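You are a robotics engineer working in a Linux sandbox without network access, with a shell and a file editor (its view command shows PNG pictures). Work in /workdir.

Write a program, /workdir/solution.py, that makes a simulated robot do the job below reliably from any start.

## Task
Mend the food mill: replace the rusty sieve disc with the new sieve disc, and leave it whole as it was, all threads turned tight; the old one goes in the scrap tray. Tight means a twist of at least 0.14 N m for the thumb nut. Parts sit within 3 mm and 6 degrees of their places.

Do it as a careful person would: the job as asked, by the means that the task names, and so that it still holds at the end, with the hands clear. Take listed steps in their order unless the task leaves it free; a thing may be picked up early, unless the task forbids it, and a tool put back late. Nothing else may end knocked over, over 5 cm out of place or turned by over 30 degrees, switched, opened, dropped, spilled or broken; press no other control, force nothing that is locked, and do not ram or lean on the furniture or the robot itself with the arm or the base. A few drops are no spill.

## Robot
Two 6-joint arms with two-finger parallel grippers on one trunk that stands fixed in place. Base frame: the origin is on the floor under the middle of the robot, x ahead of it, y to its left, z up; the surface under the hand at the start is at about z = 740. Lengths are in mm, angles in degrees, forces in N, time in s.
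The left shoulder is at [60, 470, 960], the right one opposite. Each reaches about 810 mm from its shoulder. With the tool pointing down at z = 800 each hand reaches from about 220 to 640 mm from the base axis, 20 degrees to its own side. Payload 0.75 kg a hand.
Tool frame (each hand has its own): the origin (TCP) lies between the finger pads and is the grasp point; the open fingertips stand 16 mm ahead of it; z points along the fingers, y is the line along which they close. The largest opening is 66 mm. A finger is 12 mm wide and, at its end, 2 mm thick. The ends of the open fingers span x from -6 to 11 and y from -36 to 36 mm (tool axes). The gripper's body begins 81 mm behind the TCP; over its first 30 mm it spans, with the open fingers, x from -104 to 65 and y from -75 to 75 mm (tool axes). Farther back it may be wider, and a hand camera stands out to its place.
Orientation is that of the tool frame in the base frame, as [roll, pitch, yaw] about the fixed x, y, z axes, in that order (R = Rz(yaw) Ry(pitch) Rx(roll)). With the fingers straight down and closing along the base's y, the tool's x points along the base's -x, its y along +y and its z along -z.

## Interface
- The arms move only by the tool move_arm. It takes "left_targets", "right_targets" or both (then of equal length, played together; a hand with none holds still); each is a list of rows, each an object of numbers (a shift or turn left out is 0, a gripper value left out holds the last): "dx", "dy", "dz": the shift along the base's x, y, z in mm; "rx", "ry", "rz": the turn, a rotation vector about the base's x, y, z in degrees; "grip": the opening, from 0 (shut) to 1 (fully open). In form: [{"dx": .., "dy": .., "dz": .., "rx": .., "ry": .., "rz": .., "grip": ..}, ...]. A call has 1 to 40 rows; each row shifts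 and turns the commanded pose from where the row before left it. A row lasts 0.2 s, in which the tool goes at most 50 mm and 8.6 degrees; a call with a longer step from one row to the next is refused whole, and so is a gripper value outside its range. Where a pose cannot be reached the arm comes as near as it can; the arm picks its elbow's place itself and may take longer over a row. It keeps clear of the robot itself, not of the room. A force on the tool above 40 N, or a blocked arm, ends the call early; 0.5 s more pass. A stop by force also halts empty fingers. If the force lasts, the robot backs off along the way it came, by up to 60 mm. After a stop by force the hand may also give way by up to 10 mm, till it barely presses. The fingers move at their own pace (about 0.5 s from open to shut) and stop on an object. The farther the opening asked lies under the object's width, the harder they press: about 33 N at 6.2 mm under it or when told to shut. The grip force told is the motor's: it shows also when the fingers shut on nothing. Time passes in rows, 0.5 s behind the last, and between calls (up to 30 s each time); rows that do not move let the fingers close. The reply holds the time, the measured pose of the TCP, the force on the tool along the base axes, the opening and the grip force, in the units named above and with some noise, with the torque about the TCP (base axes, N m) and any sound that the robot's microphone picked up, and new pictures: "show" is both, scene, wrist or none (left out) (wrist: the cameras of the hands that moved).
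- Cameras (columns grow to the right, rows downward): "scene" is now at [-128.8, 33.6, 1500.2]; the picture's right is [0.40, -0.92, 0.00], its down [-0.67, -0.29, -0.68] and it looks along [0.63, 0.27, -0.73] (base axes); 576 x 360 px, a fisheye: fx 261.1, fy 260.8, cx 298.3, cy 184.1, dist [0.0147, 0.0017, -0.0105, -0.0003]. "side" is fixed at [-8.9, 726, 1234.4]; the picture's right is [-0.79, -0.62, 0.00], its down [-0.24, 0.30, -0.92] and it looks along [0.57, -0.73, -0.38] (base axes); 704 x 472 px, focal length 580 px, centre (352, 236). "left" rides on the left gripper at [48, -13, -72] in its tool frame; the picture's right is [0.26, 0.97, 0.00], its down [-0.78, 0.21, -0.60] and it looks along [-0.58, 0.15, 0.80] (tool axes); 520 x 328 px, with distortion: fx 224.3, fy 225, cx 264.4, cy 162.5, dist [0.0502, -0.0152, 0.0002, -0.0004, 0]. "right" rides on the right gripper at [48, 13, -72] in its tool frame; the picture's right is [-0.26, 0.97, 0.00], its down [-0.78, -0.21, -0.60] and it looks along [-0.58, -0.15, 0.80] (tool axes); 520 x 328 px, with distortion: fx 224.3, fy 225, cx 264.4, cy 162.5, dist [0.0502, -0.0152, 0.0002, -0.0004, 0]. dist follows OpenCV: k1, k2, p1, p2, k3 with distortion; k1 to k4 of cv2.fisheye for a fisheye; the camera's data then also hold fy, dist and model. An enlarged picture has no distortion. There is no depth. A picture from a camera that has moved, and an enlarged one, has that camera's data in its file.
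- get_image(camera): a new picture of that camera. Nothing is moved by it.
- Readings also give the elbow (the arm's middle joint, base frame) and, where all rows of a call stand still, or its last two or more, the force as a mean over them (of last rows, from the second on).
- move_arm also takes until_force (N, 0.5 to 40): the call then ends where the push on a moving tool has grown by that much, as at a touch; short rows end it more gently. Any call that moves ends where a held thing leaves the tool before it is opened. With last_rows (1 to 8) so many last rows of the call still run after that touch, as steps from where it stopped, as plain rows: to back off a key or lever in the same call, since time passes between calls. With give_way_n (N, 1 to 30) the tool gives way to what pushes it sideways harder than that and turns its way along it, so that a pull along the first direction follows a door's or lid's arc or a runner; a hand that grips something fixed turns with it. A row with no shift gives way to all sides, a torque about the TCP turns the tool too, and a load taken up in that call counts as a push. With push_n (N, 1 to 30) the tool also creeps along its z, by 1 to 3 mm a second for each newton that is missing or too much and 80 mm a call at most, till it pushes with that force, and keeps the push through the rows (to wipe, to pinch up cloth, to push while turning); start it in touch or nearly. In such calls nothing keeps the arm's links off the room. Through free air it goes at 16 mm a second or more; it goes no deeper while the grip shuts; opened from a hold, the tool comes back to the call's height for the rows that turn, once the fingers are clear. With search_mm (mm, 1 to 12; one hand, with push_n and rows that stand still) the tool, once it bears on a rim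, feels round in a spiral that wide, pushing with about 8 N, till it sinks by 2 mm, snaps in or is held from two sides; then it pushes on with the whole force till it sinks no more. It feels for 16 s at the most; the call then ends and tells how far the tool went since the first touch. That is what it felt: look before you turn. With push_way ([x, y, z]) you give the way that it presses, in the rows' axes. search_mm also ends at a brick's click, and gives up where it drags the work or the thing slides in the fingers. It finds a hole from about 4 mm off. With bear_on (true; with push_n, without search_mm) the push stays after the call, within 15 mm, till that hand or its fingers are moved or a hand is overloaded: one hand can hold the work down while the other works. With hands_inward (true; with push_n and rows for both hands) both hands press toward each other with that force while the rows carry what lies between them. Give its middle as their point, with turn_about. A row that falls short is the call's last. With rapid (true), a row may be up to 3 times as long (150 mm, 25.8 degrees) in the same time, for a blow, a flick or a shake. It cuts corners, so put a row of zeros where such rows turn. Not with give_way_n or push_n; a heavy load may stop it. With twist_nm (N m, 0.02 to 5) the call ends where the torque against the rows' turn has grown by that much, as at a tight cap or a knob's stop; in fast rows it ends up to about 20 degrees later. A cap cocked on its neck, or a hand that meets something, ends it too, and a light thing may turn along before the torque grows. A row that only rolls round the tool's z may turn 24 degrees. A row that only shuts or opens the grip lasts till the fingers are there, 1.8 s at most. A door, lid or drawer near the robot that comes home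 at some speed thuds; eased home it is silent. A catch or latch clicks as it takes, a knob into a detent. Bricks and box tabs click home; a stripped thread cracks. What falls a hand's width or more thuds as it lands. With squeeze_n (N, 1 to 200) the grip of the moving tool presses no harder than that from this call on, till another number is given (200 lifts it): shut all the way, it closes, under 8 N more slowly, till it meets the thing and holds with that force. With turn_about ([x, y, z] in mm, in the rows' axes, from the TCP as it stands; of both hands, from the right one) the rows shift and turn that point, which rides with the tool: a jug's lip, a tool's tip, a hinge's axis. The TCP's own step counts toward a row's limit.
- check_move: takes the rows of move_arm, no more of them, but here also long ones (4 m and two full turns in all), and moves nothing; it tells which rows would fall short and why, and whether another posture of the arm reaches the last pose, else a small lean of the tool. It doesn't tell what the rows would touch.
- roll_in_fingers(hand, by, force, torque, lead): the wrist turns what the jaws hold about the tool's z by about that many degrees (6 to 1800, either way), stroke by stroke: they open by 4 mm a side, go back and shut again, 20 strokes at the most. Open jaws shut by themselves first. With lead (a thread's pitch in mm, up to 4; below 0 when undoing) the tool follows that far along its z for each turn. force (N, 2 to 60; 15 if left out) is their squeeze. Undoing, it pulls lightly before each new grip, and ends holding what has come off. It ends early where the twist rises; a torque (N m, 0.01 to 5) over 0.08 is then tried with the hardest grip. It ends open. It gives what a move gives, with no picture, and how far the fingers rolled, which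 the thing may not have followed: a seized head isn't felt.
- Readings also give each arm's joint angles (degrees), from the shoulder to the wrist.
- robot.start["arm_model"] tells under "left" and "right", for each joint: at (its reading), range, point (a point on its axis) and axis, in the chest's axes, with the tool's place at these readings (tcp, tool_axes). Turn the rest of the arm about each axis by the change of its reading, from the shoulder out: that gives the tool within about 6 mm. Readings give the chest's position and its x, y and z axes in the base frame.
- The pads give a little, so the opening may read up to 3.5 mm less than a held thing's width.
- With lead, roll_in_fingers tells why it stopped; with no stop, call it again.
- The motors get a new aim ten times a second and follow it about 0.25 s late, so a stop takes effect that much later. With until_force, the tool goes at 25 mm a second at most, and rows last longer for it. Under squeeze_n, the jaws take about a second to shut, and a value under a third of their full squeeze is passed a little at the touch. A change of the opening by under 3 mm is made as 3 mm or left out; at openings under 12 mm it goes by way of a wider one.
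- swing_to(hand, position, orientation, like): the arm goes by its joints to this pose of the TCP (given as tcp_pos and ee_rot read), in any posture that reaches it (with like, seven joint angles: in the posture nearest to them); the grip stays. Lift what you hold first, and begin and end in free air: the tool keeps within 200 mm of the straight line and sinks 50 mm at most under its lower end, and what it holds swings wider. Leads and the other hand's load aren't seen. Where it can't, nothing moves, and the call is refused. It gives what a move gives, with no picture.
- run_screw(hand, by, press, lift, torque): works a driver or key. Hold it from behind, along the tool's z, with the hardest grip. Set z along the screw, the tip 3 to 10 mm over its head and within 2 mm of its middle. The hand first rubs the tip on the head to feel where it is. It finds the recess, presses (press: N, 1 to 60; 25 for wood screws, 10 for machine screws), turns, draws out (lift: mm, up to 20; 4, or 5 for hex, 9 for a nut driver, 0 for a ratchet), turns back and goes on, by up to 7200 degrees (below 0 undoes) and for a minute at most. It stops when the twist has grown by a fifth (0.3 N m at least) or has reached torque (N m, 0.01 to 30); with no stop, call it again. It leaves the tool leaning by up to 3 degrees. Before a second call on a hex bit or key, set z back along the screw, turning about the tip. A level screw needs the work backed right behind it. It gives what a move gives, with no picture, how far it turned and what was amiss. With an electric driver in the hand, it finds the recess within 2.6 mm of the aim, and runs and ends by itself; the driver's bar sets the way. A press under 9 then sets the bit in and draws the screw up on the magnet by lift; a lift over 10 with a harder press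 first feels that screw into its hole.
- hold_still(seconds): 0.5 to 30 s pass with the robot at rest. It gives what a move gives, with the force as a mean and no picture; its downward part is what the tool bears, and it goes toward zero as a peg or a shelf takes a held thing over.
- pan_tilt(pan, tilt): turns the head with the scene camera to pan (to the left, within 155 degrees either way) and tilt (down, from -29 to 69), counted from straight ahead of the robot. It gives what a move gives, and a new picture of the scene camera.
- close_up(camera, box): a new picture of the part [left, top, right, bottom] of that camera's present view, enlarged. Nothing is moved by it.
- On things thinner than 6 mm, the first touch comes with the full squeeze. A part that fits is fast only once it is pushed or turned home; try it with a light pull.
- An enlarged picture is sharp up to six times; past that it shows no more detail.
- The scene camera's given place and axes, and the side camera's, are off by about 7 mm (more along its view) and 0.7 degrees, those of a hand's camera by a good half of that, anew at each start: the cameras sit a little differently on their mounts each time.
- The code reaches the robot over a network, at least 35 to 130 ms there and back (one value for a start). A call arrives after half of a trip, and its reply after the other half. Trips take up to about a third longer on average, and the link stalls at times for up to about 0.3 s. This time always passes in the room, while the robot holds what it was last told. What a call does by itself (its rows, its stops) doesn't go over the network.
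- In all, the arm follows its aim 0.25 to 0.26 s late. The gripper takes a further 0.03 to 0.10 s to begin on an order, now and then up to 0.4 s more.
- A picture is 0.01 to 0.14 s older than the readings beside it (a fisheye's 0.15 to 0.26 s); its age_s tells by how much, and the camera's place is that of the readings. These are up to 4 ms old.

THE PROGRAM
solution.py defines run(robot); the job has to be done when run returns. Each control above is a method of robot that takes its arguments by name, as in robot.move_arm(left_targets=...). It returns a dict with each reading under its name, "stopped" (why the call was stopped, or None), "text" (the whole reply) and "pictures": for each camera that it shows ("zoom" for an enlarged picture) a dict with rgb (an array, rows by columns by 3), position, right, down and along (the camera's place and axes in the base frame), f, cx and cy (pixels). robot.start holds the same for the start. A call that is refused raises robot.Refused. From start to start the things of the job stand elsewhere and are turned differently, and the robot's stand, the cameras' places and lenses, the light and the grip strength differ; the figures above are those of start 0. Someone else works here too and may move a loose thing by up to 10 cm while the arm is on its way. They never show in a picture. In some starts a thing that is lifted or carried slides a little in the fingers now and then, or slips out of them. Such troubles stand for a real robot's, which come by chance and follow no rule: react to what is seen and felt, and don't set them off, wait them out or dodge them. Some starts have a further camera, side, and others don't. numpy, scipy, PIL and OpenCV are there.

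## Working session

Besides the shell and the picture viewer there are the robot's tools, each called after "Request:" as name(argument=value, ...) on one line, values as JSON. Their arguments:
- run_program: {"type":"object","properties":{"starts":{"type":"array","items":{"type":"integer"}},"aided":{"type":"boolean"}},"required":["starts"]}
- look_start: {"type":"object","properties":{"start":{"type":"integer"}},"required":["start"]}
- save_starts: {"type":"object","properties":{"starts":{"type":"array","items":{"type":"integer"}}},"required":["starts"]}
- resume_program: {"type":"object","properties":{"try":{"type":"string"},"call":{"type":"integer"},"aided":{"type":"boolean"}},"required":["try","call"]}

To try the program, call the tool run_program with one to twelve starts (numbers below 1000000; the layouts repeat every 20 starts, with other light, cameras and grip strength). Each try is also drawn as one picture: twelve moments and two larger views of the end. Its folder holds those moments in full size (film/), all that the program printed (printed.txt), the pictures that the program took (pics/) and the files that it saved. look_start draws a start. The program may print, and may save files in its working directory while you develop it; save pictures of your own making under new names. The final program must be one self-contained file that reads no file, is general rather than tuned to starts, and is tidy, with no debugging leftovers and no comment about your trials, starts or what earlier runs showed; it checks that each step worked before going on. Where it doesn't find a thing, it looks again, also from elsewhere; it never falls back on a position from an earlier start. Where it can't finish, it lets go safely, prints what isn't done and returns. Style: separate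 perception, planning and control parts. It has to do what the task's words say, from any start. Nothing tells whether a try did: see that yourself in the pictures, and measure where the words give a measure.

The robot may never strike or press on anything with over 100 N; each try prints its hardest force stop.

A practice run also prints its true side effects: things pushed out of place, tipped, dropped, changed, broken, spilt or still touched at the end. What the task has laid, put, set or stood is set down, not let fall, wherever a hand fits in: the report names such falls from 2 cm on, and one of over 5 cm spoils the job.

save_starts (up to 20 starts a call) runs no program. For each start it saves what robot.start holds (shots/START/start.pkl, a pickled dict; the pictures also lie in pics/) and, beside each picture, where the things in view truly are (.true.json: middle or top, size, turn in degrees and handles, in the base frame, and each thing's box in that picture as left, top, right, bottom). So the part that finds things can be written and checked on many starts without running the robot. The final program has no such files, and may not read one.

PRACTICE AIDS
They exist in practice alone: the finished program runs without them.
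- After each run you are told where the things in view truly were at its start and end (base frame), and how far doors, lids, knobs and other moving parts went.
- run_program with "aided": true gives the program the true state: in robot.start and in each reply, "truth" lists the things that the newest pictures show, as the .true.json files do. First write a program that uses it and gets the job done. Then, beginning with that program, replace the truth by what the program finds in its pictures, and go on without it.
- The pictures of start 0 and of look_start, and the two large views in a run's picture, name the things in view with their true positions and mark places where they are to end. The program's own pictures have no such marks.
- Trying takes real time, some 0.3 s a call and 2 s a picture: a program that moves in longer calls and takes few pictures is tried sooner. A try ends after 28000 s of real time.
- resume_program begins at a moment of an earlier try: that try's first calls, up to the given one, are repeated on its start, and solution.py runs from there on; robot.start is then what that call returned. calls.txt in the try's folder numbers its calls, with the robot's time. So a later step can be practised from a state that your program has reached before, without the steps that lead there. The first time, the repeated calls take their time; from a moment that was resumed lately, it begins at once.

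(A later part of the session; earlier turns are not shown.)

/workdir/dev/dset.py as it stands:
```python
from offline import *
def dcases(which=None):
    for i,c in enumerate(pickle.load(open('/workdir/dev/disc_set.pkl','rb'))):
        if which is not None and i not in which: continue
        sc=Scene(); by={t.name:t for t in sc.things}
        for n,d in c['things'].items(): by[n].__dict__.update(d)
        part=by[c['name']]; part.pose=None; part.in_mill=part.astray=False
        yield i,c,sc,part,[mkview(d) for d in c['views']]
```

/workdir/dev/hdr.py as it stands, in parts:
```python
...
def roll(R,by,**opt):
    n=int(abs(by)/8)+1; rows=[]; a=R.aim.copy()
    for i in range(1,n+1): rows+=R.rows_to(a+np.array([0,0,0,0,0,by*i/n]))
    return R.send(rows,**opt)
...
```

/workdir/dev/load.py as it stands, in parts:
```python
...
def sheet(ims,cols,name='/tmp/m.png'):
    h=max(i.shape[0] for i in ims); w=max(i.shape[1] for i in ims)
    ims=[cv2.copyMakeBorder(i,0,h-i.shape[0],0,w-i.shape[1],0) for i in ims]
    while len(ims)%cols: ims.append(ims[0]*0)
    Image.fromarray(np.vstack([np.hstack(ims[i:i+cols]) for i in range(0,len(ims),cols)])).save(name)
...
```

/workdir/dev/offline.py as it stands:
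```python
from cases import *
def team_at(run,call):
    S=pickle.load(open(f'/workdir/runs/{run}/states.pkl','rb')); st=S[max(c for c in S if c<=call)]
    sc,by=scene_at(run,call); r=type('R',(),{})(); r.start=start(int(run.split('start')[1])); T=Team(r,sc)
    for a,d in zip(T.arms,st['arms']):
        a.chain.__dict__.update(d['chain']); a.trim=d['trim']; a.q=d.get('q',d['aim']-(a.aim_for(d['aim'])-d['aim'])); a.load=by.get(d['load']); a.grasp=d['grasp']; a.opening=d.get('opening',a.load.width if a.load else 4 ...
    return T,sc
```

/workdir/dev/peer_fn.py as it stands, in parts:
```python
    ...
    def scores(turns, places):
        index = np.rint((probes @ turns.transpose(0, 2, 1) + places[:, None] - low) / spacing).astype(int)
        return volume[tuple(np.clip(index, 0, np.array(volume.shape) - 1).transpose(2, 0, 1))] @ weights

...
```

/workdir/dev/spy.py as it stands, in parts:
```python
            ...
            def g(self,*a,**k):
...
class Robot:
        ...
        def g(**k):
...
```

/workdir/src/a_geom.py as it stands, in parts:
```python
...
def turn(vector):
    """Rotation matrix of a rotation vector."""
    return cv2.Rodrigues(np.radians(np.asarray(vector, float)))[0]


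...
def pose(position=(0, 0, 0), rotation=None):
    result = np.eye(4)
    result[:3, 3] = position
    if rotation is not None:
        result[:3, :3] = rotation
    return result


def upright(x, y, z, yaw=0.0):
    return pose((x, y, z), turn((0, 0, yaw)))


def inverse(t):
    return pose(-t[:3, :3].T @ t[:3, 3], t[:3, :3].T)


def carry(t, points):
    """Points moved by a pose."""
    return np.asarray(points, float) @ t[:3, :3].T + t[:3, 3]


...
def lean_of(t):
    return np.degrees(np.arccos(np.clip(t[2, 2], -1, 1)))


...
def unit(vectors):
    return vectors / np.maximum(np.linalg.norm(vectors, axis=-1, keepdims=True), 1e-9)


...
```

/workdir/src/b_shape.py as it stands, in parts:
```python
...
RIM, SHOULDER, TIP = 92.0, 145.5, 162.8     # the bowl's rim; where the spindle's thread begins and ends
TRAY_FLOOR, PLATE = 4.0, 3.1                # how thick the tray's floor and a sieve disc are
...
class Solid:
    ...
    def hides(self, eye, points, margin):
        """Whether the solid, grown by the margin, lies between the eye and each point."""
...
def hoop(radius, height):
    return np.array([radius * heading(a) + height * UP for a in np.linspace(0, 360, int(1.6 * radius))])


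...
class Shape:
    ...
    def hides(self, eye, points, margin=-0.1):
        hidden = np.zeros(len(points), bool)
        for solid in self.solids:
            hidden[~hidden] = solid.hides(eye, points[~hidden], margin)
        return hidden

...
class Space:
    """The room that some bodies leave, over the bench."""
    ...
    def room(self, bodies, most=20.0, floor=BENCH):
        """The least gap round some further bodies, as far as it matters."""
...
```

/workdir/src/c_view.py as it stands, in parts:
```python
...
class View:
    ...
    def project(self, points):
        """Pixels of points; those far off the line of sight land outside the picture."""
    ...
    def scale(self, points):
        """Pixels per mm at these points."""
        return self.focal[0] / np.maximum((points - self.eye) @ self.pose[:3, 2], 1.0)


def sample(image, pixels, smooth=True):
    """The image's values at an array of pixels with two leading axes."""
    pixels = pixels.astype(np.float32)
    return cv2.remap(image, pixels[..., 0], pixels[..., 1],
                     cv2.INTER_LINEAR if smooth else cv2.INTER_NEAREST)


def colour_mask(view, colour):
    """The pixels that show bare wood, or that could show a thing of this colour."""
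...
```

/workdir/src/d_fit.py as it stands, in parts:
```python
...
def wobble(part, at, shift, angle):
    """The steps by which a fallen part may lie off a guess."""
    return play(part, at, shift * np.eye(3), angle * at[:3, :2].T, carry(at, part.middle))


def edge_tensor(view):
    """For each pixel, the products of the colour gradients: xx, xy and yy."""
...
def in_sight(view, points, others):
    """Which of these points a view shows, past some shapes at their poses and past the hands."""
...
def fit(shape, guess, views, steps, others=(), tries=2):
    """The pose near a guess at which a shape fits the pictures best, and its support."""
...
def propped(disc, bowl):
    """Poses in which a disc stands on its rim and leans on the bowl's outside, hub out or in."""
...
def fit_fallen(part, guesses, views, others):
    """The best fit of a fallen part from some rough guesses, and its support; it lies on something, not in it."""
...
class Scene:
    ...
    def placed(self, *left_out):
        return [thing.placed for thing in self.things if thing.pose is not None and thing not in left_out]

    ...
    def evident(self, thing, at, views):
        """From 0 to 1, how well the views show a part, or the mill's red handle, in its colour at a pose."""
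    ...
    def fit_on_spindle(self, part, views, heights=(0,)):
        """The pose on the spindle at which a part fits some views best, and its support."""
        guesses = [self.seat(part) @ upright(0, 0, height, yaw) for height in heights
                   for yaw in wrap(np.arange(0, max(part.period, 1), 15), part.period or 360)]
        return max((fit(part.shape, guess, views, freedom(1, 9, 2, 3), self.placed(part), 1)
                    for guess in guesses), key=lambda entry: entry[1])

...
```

View /tmp/m.png

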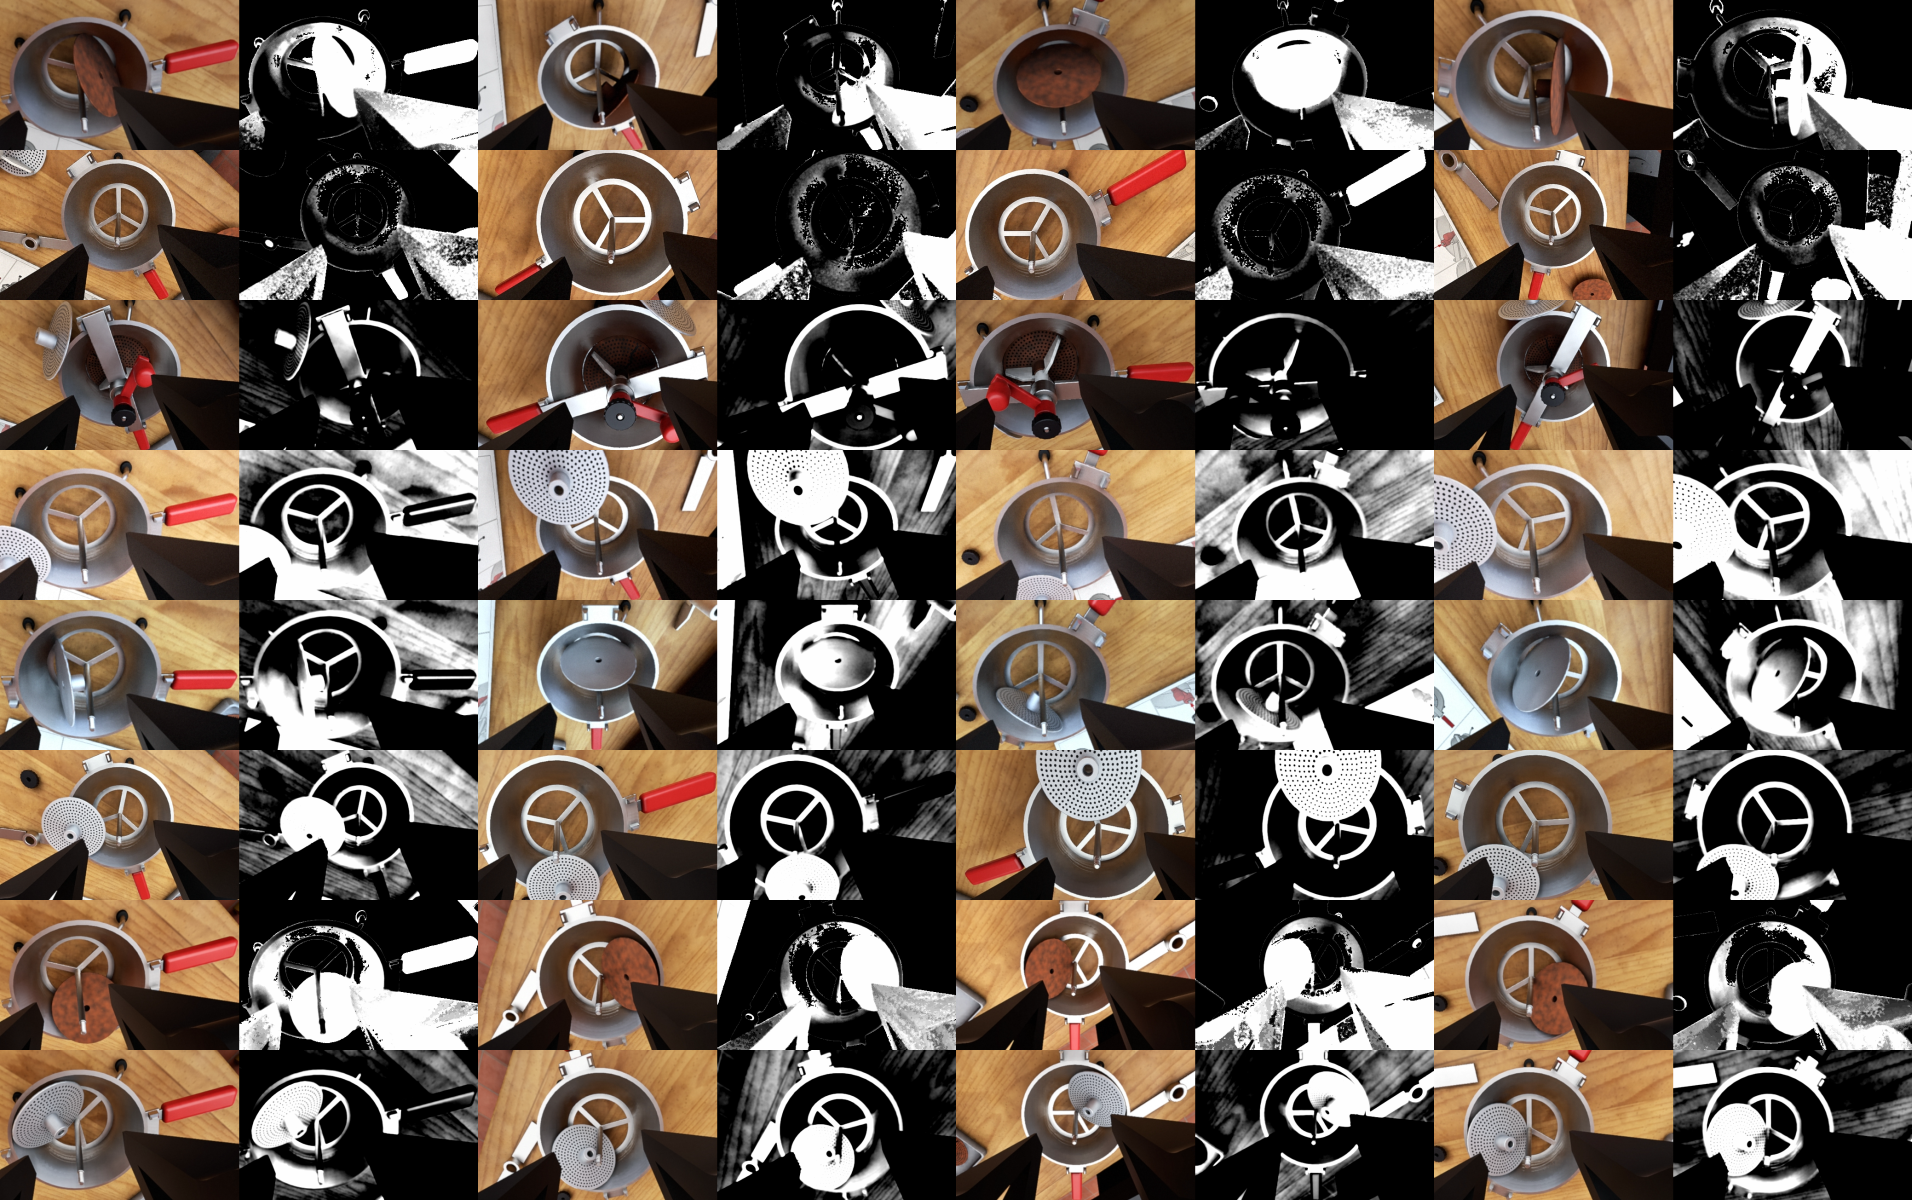

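```bash
cd /workdir/dev; cat > rim_fn.py <<'E'
def edge_flow(view, blur):
    """The edges of a picture, spread out: for each pixel their direction as a doubled angle, by their strength."""
    xx, xy, yy = cv2.GaussianBlur(edge_tensor(view), (0, 0), 1.5).transpose(2, 0, 1)
    flow = np.dstack([xx - yy, 2 * xy]) / (xx + yy + K0 ** 2)[..., None]
    return cv2.GaussianBlur(flow, (0, 0), blur)
K0=0.02
def hoops(disc, views, bowl, count, N=60000, keep=500):
    random = np.random.default_rng(0)
    circle = hoop(disc.radius, PLATE / 2)[:-1:3]
    def score(turns, places, flows):
        points = circle @ turns.transpose(0, 2, 1) + places[:, None]
        total = 0
        for view, flow in zip(views, flows):
            pixels = view.project(points)
            dx, dy = unit(np.roll(pixels, 1, 1) - np.roll(pixels, -1, 1)).transpose(2, 0, 1)
            a, b = sample(flow, pixels).transpose(2, 0, 1)
            total = total + np.maximum(a * (dy * dy - dx * dx) - b * 2 * dx * dy, 0).mean(1)
        return total
    flows = [edge_flow(v, 3) for v in views]
    turns = Rotation.from_quat(random.normal(size=(N, 4))).as_matrix()
    places = carry(bowl, random.uniform((-135, -135, 35), (135, 135, 110), (N, 3)))
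    s = np.concatenate([score(turns[i:i+20000], places[i:i+20000], flows) for i in range(0, N, 20000)])
    k = np.argsort(-s)[:keep]; turns, places = turns[k], places[k]
    for blur, sizes in ((3, np.geomspace(1, .5, 30)), (1, np.geomspace(.5, .15, 30))):
        flows = [edge_flow(v, blur) for v in views]; scores = score(turns, places, flows)
        for size in sizes:
            nt = Rotation.from_rotvec(random.normal(0, 0.15 * size, places.shape)).as_matrix() @ turns
            npl = places + random.normal(0, 4 * size, places.shape)
            ns = score(nt, npl, flows); better = ns > scores
            turns[better], places[better], scores[better] = nt[better], npl[better], ns[better]
    chosen = []
    for i in np.argsort(-scores):
        at = pose(places[i], turns[i])
        if len(chosen) < count and not any(np.linalg.norm(at[:3,3]-o[:3,3])<8 and abs(at[:3,2]@o[:3,2])>.95 for o,_ in chosen):
            chosen.append((at,scores[i]))
    return chosen
E
cat > t_disc2.py <<'E'
from dset import *
exec(open('rim_fn.py').read())
ims=[]
for i,c,sc,part,V in dcases([0,1,3,5,9,12,14,15,16,18,20]):
    t0=time.time(); r=hoops(part,V,sc.bowl.pose,12)
    tr=np.array(c['truth'][0]); d=np.array([np.linalg.norm((at[:3,3]-tr-(sc.bowl.pose[:3,3]*0))[:3]) for at,_ in r])
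    print(i,'%.1fs'%(time.time()-t0),c['truth'],' '.join('%.2f/%d'%(s,x) for (at,s),x in zip(r,d)))
    for v in V:
        im=v.rgb.copy()
        for j,col in ((2,(255,255,0)),(1,(255,0,255)),(0,(0,255,0))):
            for x in v.project(carry(r[j][0],hoop(53.1,1.5))): cv2.circle(im,tuple(np.round(x*16).astype(int)),20,col,-1,cv2.LINE_AA,4)
        ims.append(cv2.resize(im,None,fx=.46,fy=.46,interpolation=cv2.INTER_AREA))
sheet(ims,8)
E
python t_disc2.py
```

```text
0 1.4s ((450, -77, 820), -162.0, 106.0) 2.61/16 2.48/47 2.44/36 2.22/27 2.20/47 2.17/49 2.14/40 2.10/22 2.10/18 2.08/137 2.07/58 2.06/36
1 1.4s ((352, -33, 786), -107.0, 0.0) 2.76/15 2.40/15 2.03/22 1.98/17 1.89/15 1.88/23 1.87/92 1.86/89 1.85/20 1.83/6 1.82/26 1.82/26
3 1.3s ((373, -146, 786), -62.0, 0.0) 3.04/6 2.90/14 2.85/5 2.39/9 2.36/6 2.36/12 2.28/11 2.26/17 2.12/16 2.10/19 2.08/19 2.02/27
5 1.4s ((378, -144, 793), -178.0, 73.0) 2.22/24 2.18/35 2.14/24 1.99/33 1.97/30 1.96/22 1.90/57 1.89/54 1.88/60 1.86/103 1.86/51 1.85/59
9 1.5s ((527, -161, 856), 45.0, 0.0) 2.95/126 2.91/133 2.66/120 2.61/121 2.57/116 2.51/125 2.45/135 2.33/135 2.31/127 2.28/135 2.21/130 2.18/126
12 1.3s ((387, -64, 818), 0, None) 2.94/13 2.52/54 2.39/61 2.36/48 2.16/40 2.12/50 2.07/69 1.97/123 1.96/125 1.95/110 1.94/54 1.93/105
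14 1.3s ((433, -190, 845), -28.0, 0.0) 3.15/117 3.13/112 2.93/113 2.92/118 2.91/112 2.84/107 2.83/104 2.80/110 2.79/120 2.78/102 2.74/111 2.73/115
15 1.3s ((417, -74, 805), -60.0, 133.0) 2.48/65 2.45/58 2.44/12 2.38/58 2.31/62 2.29/57 2.27/59 2.25/69 2.25/58 2.24/56 2.17/57 2.14/60
16 1.4s ((385, -147, 818), 66.0, 43.0) 3.03/14 2.42/20 2.39/59 2.36/51 2.27/48 2.25/47 2.21/41 2.19/60 2.19/57 2.12/45 2.11/43 2.07/44
18 1.4s ((441, -255, 753), 62.0, 180.0) 3.58/161 3.46/162 3.44/162 3.34/164 3.31/167 3.22/160 3.17/158 3.16/159 3.12/163 3.08/167 3.05/169 3.02/164
20 1.4s ((491, 22, 793), 0, None) 3.43/131 3.20/128 3.14/132 3.10/128 3.08/133 3.07/134 3.04/130 2.95/134 2.93/134 2.91/127 2.89/134 2.85/134
```

View /tmp/m.png

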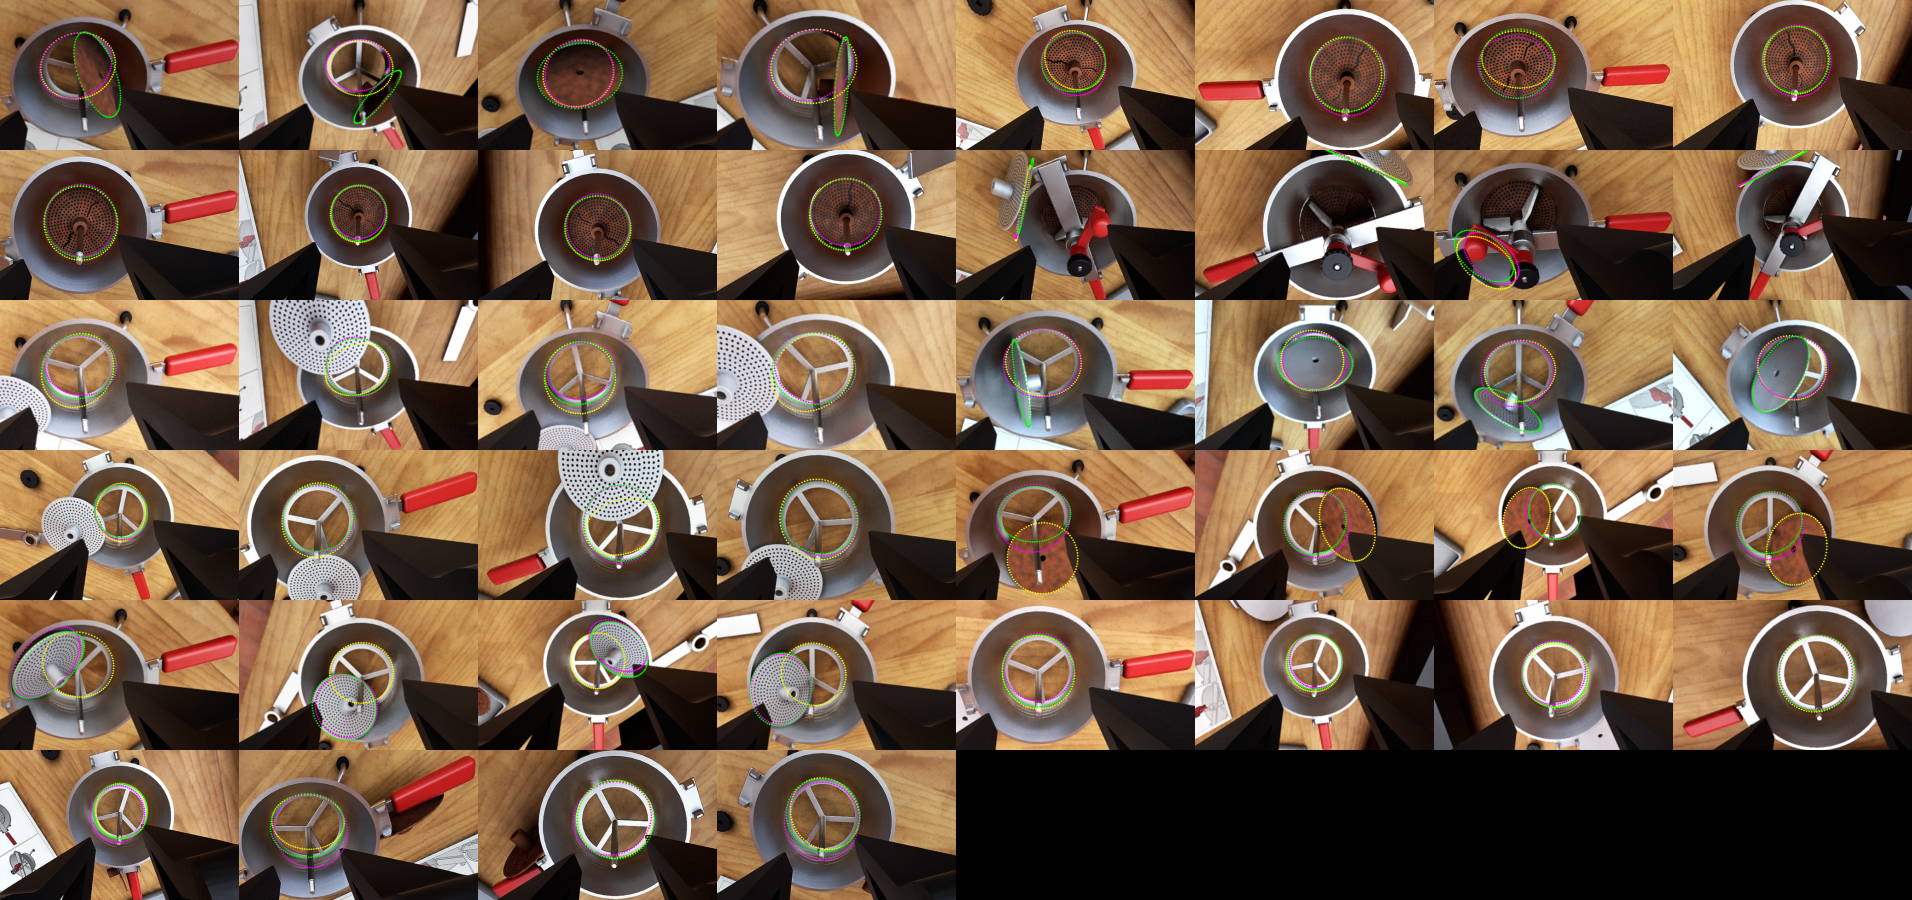

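```bash
cd /workdir/dev; cat > rim_fn.py <<'E'
def edge_flow(view, bowl):
    """For each pixel, the direction of an edge as a doubled angle, by its clearness; without the bowl's circles."""
    xx, xy, yy = cv2.GaussianBlur(edge_tensor(view), (0, 0), 1.5).transpose(2, 0, 1)
    flow = np.dstack([xx - yy, 2 * xy]) / (xx + yy + K0 ** 2)[..., None]
    for radius, height in ((48, 33), (86, RIM)):
        line = carry(bowl, hoop(radius, height))
        cv2.polylines(flow, [view.project(line).astype(np.int32)], True, (0, 0), int(BAND * view.scale(line).mean()))
    return flow
K0=0.02; BAND=16
def hoops(disc, views, bowl, count, N=60000, keep=500):
    random = np.random.default_rng(0)
    circle = hoop(disc.radius, PLATE / 2)[:-1:3]
    face = np.vstack([hoop(r, PLATE / 2)[:-1:7] for r in (25, 42)])
    woods = [cv2.GaussianBlur(colour_mask(v, 'wood').astype(np.float32), (0, 0), 2) for v in views]
    raw = [edge_flow(v, bowl) for v in views]
    def score(turns, places, flows):
        points, inner = (x @ turns.transpose(0, 2, 1) + places[:, None] for x in (circle, face))
        total = 0
        for view, flow, wood in zip(views, flows, woods):
            pixels = view.project(points)
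            dx, dy = unit(np.roll(pixels, 1, 1) - np.roll(pixels, -1, 1)).transpose(2, 0, 1)
            a, b = sample(flow, pixels).transpose(2, 0, 1)
            total = total + np.maximum(a * (dy * dy - dx * dx) - b * 2 * dx * dy, 0).mean(1) - W*sample(wood, view.project(inner)).mean(1)
        return total
    flows = [cv2.GaussianBlur(f, (0,0), 3) for f in raw]
    turns = Rotation.from_quat(random.normal(size=(N, 4))).as_matrix()
    places = carry(bowl, random.uniform((-135, -135, 35), (135, 135, 110), (N, 3)))
    s = np.concatenate([score(turns[i:i+20000], places[i:i+20000], flows) for i in range(0, N, 20000)])
    k = np.argsort(-s)[:keep]; turns, places = turns[k], places[k]
    for blur, sizes in ((3, np.geomspace(1, .5, 30)), (1, np.geomspace(.5, .15, 30))):
        flows = [cv2.GaussianBlur(f, (0,0), blur) for f in raw]; scores = score(turns, places, flows)
        for size in sizes:
            nt = Rotation.from_rotvec(random.normal(0, 0.15 * size, places.shape)).as_matrix() @ turns
            npl = places + random.normal(0, 4 * size, places.shape)
            ns = score(nt, npl, flows); better = ns > scores
            turns[better], places[better], scores[better] = nt[better], npl[better], ns[better]
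    chosen = []
    for i in np.argsort(-scores):
        at = pose(places[i], turns[i])
        if len(chosen) < count and not any(np.linalg.norm(at[:3,3]-o[:3,3])<8 and abs(at[:3,2]@o[:3,2])>.95 for o,_ in chosen):
            chosen.append((at,scores[i]))
    return chosen
W=0.6
E
python t_disc2.py
```

```text
0 2.0s ((450, -77, 820), -162.0, 106.0) 1.91/15 1.59/24 1.36/135 1.31/126 1.28/21 1.28/21 1.23/32 1.22/99 1.16/17 1.16/114 1.14/24 1.13/49
1 2.0s ((352, -33, 786), -107.0, 0.0) 1.30/31 1.22/2 1.20/21 1.18/54 1.18/10 1.18/43 1.18/30 1.17/18 1.16/56 1.16/45 1.16/74 1.16/36
3 2.0s ((373, -146, 786), -62.0, 0.0) 1.61/34 1.61/24 1.56/33 1.51/33 1.51/25 1.50/41 1.49/44 1.49/52 1.49/41 1.48/23 1.48/57 1.48/16
5 2.0s ((378, -144, 793), -178.0, 73.0) 1.46/77 1.45/111 1.43/82 1.43/84 1.38/88 1.36/61 1.36/87 1.36/84 1.35/89 1.33/71 1.32/76 1.32/79
9 2.0s ((527, -161, 856), 45.0, 0.0) 1.35/68 1.32/72 1.27/72 1.27/100 1.26/82 1.25/9 1.25/102 1.24/79 1.23/137 1.23/107 1.23/83 1.23/75
12 2.0s ((387, -64, 818), 0, None) 1.95/14 1.65/12 1.51/9 1.35/7 1.32/9 1.32/11 1.28/16 1.20/14 1.16/22 1.15/18 1.15/16 1.12/17
14 2.1s ((433, -190, 845), -28.0, 0.0) 1.68/15 1.42/23 1.33/10 1.31/12 1.22/31 1.22/39 1.19/15 1.15/14 1.11/11 1.10/14 1.09/84 1.09/26
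15 2.1s ((417, -74, 805), -60.0, 133.0) 1.67/15 1.43/86 1.43/22 1.34/97 1.34/75 1.33/78 1.32/12 1.27/11 1.26/72 1.25/99 1.24/93 1.23/22
16 2.1s ((385, -147, 818), 66.0, 43.0) 2.03/13 1.70/11 1.53/22 1.53/75 1.51/26 1.51/15 1.51/7 1.41/84 1.40/68 1.38/64 1.38/85 1.38/78
18 2.0s ((441, -255, 753), 62.0, 180.0) 1.32/263 1.31/245 1.24/267 1.23/275 1.19/279 1.16/281 1.15/272 1.14/282 1.14/289 1.13/283 1.13/265 1.13/276
20 1.9s ((491, 22, 793), 0, None) 1.40/10 1.30/23 1.25/26 1.25/15 1.23/14 1.22/21 1.19/66 1.18/79 1.17/30 1.17/28 1.17/87 1.16/22
```

View /tmp/m.png

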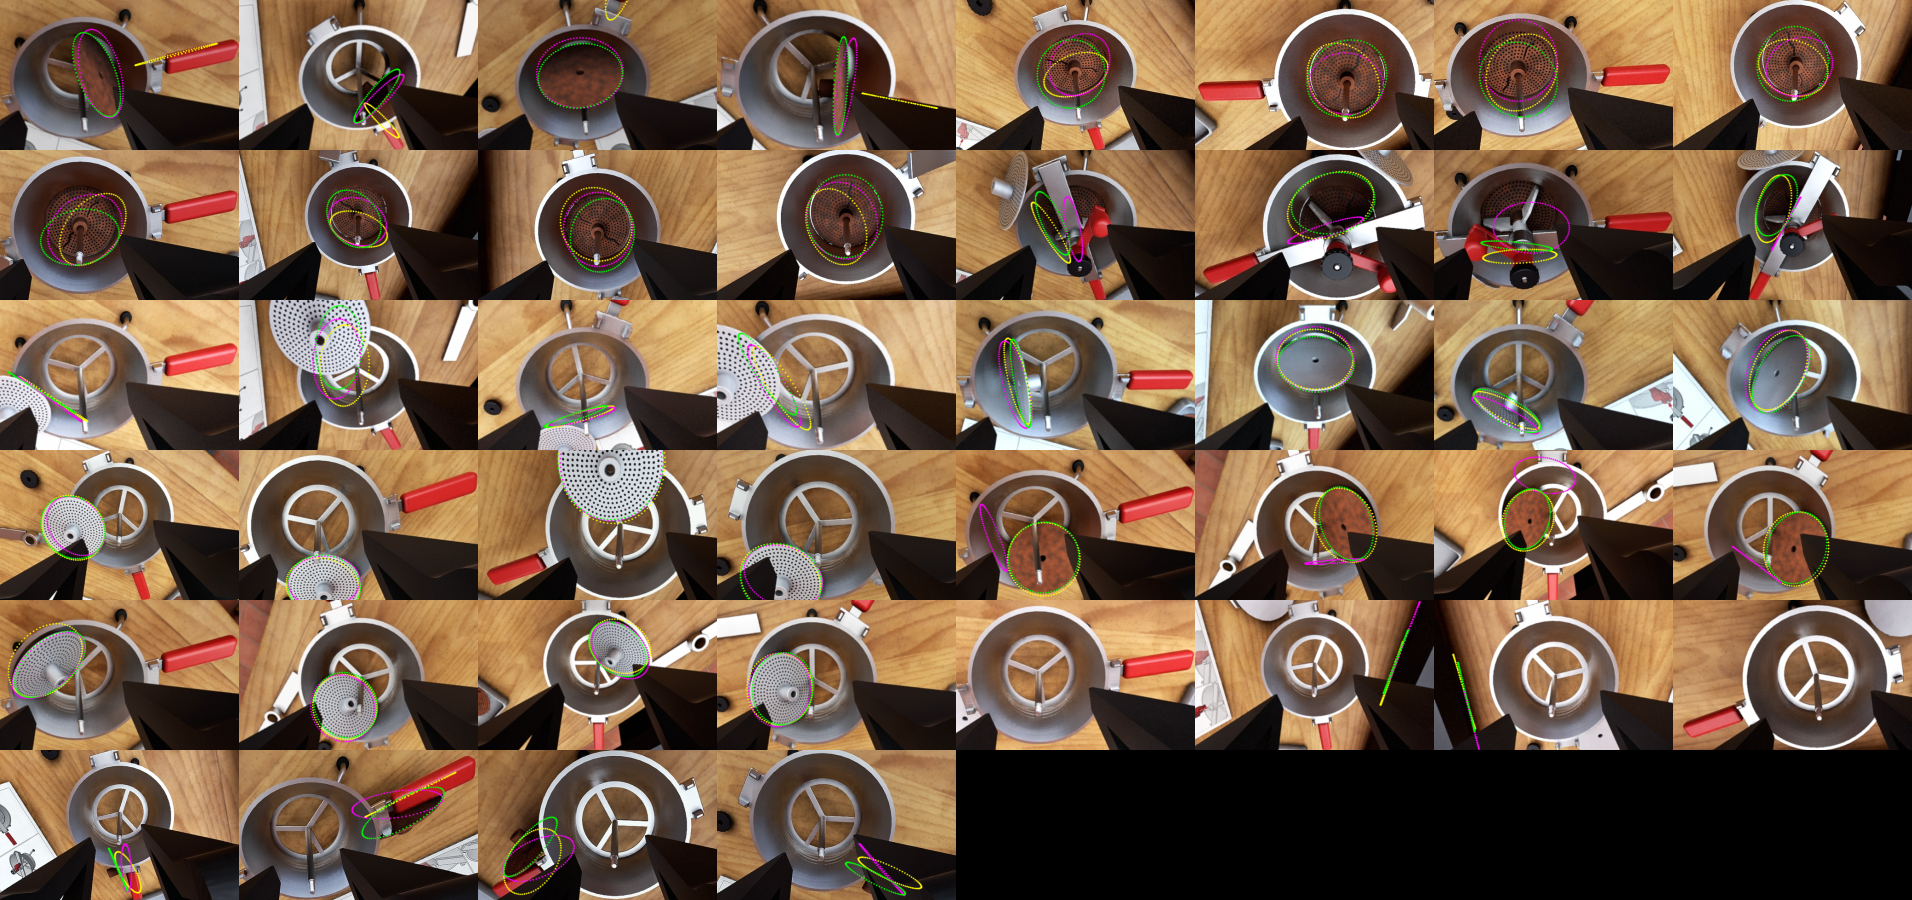

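```bash
cd /workdir/dev; cat > t_disc3.py <<'E'
from dset import *
exec(open('rim_fn.py').read())
def holes(view, points):
    scale = view.scale(points).mean()
    grey = np.log(view.rgb[...,0].astype(np.float32) + 20)
    size = 2 * int(2 * scale) + 3
    grey = cv2.GaussianBlur(grey,(0,0),0.6)
    pits = cv2.morphologyEx(grey, cv2.MORPH_BLACKHAT, np.ones((size, size)))
    return sample(cv2.dilate(pits,np.ones((size,size))), view.project(points)[None])[0]
face=np.vstack([hoop(r,PLATE/2) for r in (22,30,38,45)])
poses={}
for i,c,sc,part,V in dcases([0,1,3,4,5,9,12,14,15,16,18,20,2,7]):
    flip = pose((0,0,PLATE/2), turn((180, 0, 0))) @ pose((0,0,-PLATE/2))
    G=[at for at,_ in hoops(part,V,sc.bowl.pose,8)]; t0=time.time()
    if i==5: G=[at for at in propped(part, sc.bowl) if sc.evident(part, at, V) > 0.7]
    if i==9: G=[upright(527,-161,843)]
    at,s=fit_fallen(part,G+[g@flip for g in G],V,sc.placed(part)); at2,s2=sc.fit_on_spindle(part,V,(0,4,8,12))
    print(i,part.name,c['truth'],'%.1fs'%(time.time()-t0))
    for a,su in ((at,s),(at2,s2)):
        if a is None: continue
        out=[]
        for v in V:
            P=carry(a,face); cos=unit(v.eye-a[:3,3])@a[:3,2]; seen=in_sight(v,P,sc.placed(part))&~part.shape.solids[1].hides(carry(inverse(a),v.eye),face,1)
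            out.append('c%.1f n%.1f '%(cos,seen.mean())+('%s'%np.percentile(holes(v,P)[seen],[25,50]) if seen.sum()>5 else ''))
        print('    ',mid(part,a).round(),'l%.0f s%.2f'%(lean_of(a),su),' | '.join(out))
    poses[i]=at
pickle.dump(poses,open('disc_poses.pkl','wb'))
E
python t_disc3.py
```

```text
0 rusty disc ((450, -77, 820), -162.0, 106.0) 2.4s
     [364.  17. 799.] l121 s0.48 c0.0 n0.3 [0.   0.01] | c-0.2 n0.1 [0.08 0.09] | c-0.3 n0.1 [0.16 0.23] | c-0.0 n0.0 
     [464. -80. 793.] l1 s0.24 c0.9 n0.9 [0.07 0.11] | c0.9 n0.9 [0.04 0.09] | c0.9 n0.9 [0.03 0.05] | c0.9 n0.9 [0.05 0.11]
1 rusty disc ((352, -33, 786), -107.0, 0.0) 2.8s
     [361. -43. 764.] l178 s0.45 c-0.9 n1.0 [0.75 0.83] | c-1.0 n1.0 [0.43 0.49] | c-0.9 n1.0 [0.95 0.99] | c-0.9 n1.0 [0.5  0.61]
     [361. -42. 785.] l0 s0.48 c0.9 n0.9 [0.75 0.84] | c1.0 n1.0 [0.44 0.49] | c0.9 n0.9 [0.95 1.  ] | c1.0 n1.0 [0.49 0.59]
2 rusty disc ((307, 101, 753), -145.0, 180.0) 2.1s
     [401. -11. 799.] l101 s0.31 c-0.0 n0.3 [0.06 0.08] | c-0.4 n0.0  | c0.1 n0.3 [0.03 0.04] | c-0.2 n0.3 [0.05 0.06]
     [ 359. -136.  787.] l1 s0.42 c1.0 n0.9 [0.08 0.15] | c1.0 n0.9 [0.08 0.13] | c1.0 n1.0 [0.07 0.11] | c1.0 n0.9 [0.07 0.13]
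3 rusty disc ((373, -146, 786), -62.0, 0.0) 2.6s
     [ 370. -148.  785.] l1 s0.54 c1.0 n0.9 [0.83 0.89] | c1.0 n1.0 [0.46 0.52] | c1.0 n1.0 [0.62 0.68] | c1.0 n1.0 [0.41 0.46]
4 rusty disc ((369, -160, 786), -86.0, 0.0) 2.9s
     [ 372. -167.  785.] l0 s0.52 c1.0 n1.0 [0.61 0.66] | c1.0 n0.9 [0.31 0.37] | c1.0 n0.9 [0.4  0.46] | c1.0 n0.9 [0.39 0.44]
5 new disc ((378, -144, 793), -178.0, 73.0) 9.2s
     [ 385. -153.  792.] l74 s0.55 c0.3 n0.9 [0.33 0.37] | c0.2 n0.5 [0.32 0.36] | c-0.3 n0.1 [0.36 0.39] | c0.3 n0.6 [0.33 0.39]
     [362. -43. 794.] l1 s0.38 c0.9 n0.4 [0.54 0.59] | c1.0 n0.5 [0.42 0.49] | c0.9 n0.6 [0.72 0.77] | c1.0 n0.5 [0.36 0.43]
7 rusty disc ((231, -8, 753), -119.0, 0.0) 2.1s
     [514. -32. 775.] l125 s0.20 c0.0 n0.2 [0.03 0.04] | c-0.4 n0.3 [0.02 0.03] | c0.0 n0.3 [0.04 0.05] | c-0.1 n0.3 [0.03 0.05]
     [463. -82. 793.] l1 s0.30 c0.9 n0.9 [0.05 0.09] | c0.9 n0.9 [0.04 0.08] | c0.9 n0.9 [0.04 0.06] | c0.9 n0.9 [0.06 0.1 ]
9 new disc ((527, -161, 856), 45.0, 0.0) 0.8s
     [ 525. -156.  833.] l178 s0.57 c-0.8 n0.3 [0.74 0.83] | c-0.9 n0.8 [1.08 1.24] | c-0.7 n0.4 [0.36 0.41] | c-0.8 n0.5 [1.03 1.25]
     [464. -82. 789.] l2 s0.27 c0.8 n0.9 [0.03 0.06] | c0.8 n0.9 [0.09 0.2 ] | c0.9 n0.9 [0.04 0.06] | c0.8 n0.9 [0.06 0.09]
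12 new disc ((387, -64, 818), 0, None) 2.8s
     [370. -50. 817.] l103 s0.56 c-0.1 n1.0 [0.03 0.04] | c-0.7 n1.0 [0.03 0.03] | c0.4 n0.7 [0.21 0.25] | c-0.5 n1.0 [0.03 0.03]
     [362. -33. 791.] l0 s0.26 c0.9 n0.9 [0.05 0.1 ] | c0.9 n0.9 [0.03 0.03] | c0.9 n0.9 [0.04 0.07] | c0.9 n0.9 [0.03 0.04]
14 new disc ((433, -190, 845), -28.0, 0.0) 1.8s
     [ 379. -123.  787.] l0 s0.35 c1.0 n1.0 [0.07 0.13] | c1.0 n1.0 [0.05 0.09] | c1.0 n0.9 [0.11 0.21] | c1.0 n1.0 [0.06 0.12]
15 rusty disc ((417, -74, 805), -60.0, 133.0) 1.9s
     [415. -77. 805.] l132 s0.60 c-1.0 n0.8 [0.04 0.06] | c-0.7 n0.8 [0.08 0.11] | c-0.7 n0.8 [0.05 0.09] | c-0.8 n0.7 [0.04 0.07]
     [ 383. -115.  786.] l0 s0.26 c0.9 n0.9 [0.04 0.07] | c1.0 n1.0 [0.05 0.09] | c1.0 n0.9 [0.05 0.09] | c1.0 n1.0 [0.04 0.08]
16 new disc ((385, -147, 818), 66.0, 43.0) 2.4s
     [ 382. -167.  800.] l139 s0.62 c-0.5 n1.0 [0.45 0.57] | c-0.9 n0.9 [0.67 0.72] | c-0.7 n0.9 [0.38 0.53] | c-0.8 n0.9 [0.61 0.71]
     [ 383. -115.  789.] l1 s0.28 c0.9 n0.9 [0.05 0.16] | c1.0 n1.0 [0.06 0.17] | c0.9 n1.0 [0.09 0.18] | c1.0 n0.9 [0.07 0.17]
18 new disc ((441, -255, 753), 62.0, 180.0) 1.0s
     [ 344. -126.  787.] l0 s0.33 c1.0 n1.0 [0.04 0.07] | c1.0 n1.0 [0.05 0.08] | c0.9 n1.0 [0.04 0.08] | c1.0 n1.0 [0.06 0.11]
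20 rusty disc ((491, 22, 793), 0, None) 2.0s
     [495.  17. 791.] l78 s0.47 c-0.0 n0.5 [0.66 0.7 ] | c-0.4 n0.3 [0.12 0.19] | c0.3 n0.6 [0.38 0.44] | c-0.2 n0.0 
     [422. -89. 790.] l0 s0.38 c1.0 n0.9 [0.08 0.14] | c0.9 n0.9 [0.08 0.15] | c1.0 n0.9 [0.07 0.13] | c1.0 n1.0 [0.08 0.16]
```

```bash
cd /workdir/dev; cat > t_disc4.py <<'E'
from dset import *
exec(open('rim_fn.py').read())
for i,c,sc,part,V in dcases([0,14]):
    flip = pose((0,0,PLATE/2), turn((180, 0, 0))) @ pose((0,0,-PLATE/2))
    G=[at for at,_ in hoops(part,V,sc.bowl.pose,2)]; others=sc.placed(part); space=Space(others)
    print(i,c['truth'],b(sc.bowl.pose))
    for at in G+[g@flip for g in G]:
        o=[b(at)+' r%.1f'%space.room([(part.shape,at)],8)]
        for shift, angle in ((8, 16), (4, 10), (2, 5)):
            at,s=fit(part.shape, at, V, wobble(part, at, shift, angle), others, 1 + (shift < 8)); o.append(b(at)+' s%.2f r%.1f'%(s,space.room([(part.shape,at)],8)))
        print('  ',*o)
E
python t_disc4.py
```

```text
0 ((450, -77, 820), -162.0, 106.0) <464 -80 740 y-48 l0>
   <437 -69 823 y65 l74> r1.9 <438 -68 823 y65 l75> s0.36 r2.8 <438 -68 823 y65 l75> s0.35 r2.7 <438 -68 823 y65 l75> s0.35 r2.7
   <430 -65 827 y-145 l111> r-1.4 <436 -67 824 y-136 l106> s0.41 r-0.5 <435 -67 824 y-135 l105> s0.45 r0.7 <435 -67 824 y-135 l105> s0.45 r0.8
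   <435 -67 824 y65 l106> r0.6 <435 -67 824 y65 l105> s0.45 r0.8 <435 -67 824 y65 l105> s0.45 r0.8 <435 -67 824 y65 l105> s0.45 r0.8
   <433 -66 826 y-145 l69> r-1.4 <438 -68 824 y-136 l74> s0.31 r2.9 <438 -68 823 y-135 l75> s0.35 r2.7 <438 -68 823 y-135 l75> s0.35 r2.8
14 ((433, -190, 845), -28.0, 0.0) <380 -123 740 y-129 l0>
   <429 -184 832 y82 l6> r-1.5 <428 -182 831 y81 l1> s0.57 r-1.4 <428 -182 831 y81 l1> s0.57 r-1.3 <428 -182 831 y81 l1> s0.57 r-1.3
   <429 -182 823 y83 l12> r-4.7 <428 -182 831 y84 l1> s0.59 r-1.5 <428 -182 831 y84 l1> s0.59 r-1.3 <428 -182 831 y84 l1> s0.59 r-1.3
   <428 -184 835 y82 l174> r-7.7 <428 -182 835 y81 l178> s0.67 r-8.4 <428 -182 835 y81 l179> s0.67 r-8.4 <428 -182 835 y81 l179> s0.67 r-8.4
   <429 -182 826 y83 l168> r-8.7 <428 -182 834 y84 l179> s0.68 r-8.4 <428 -182 835 y84 l179> s0.68 r-8.4 <428 -182 835 y84 l179> s0.68 r-8.4
```

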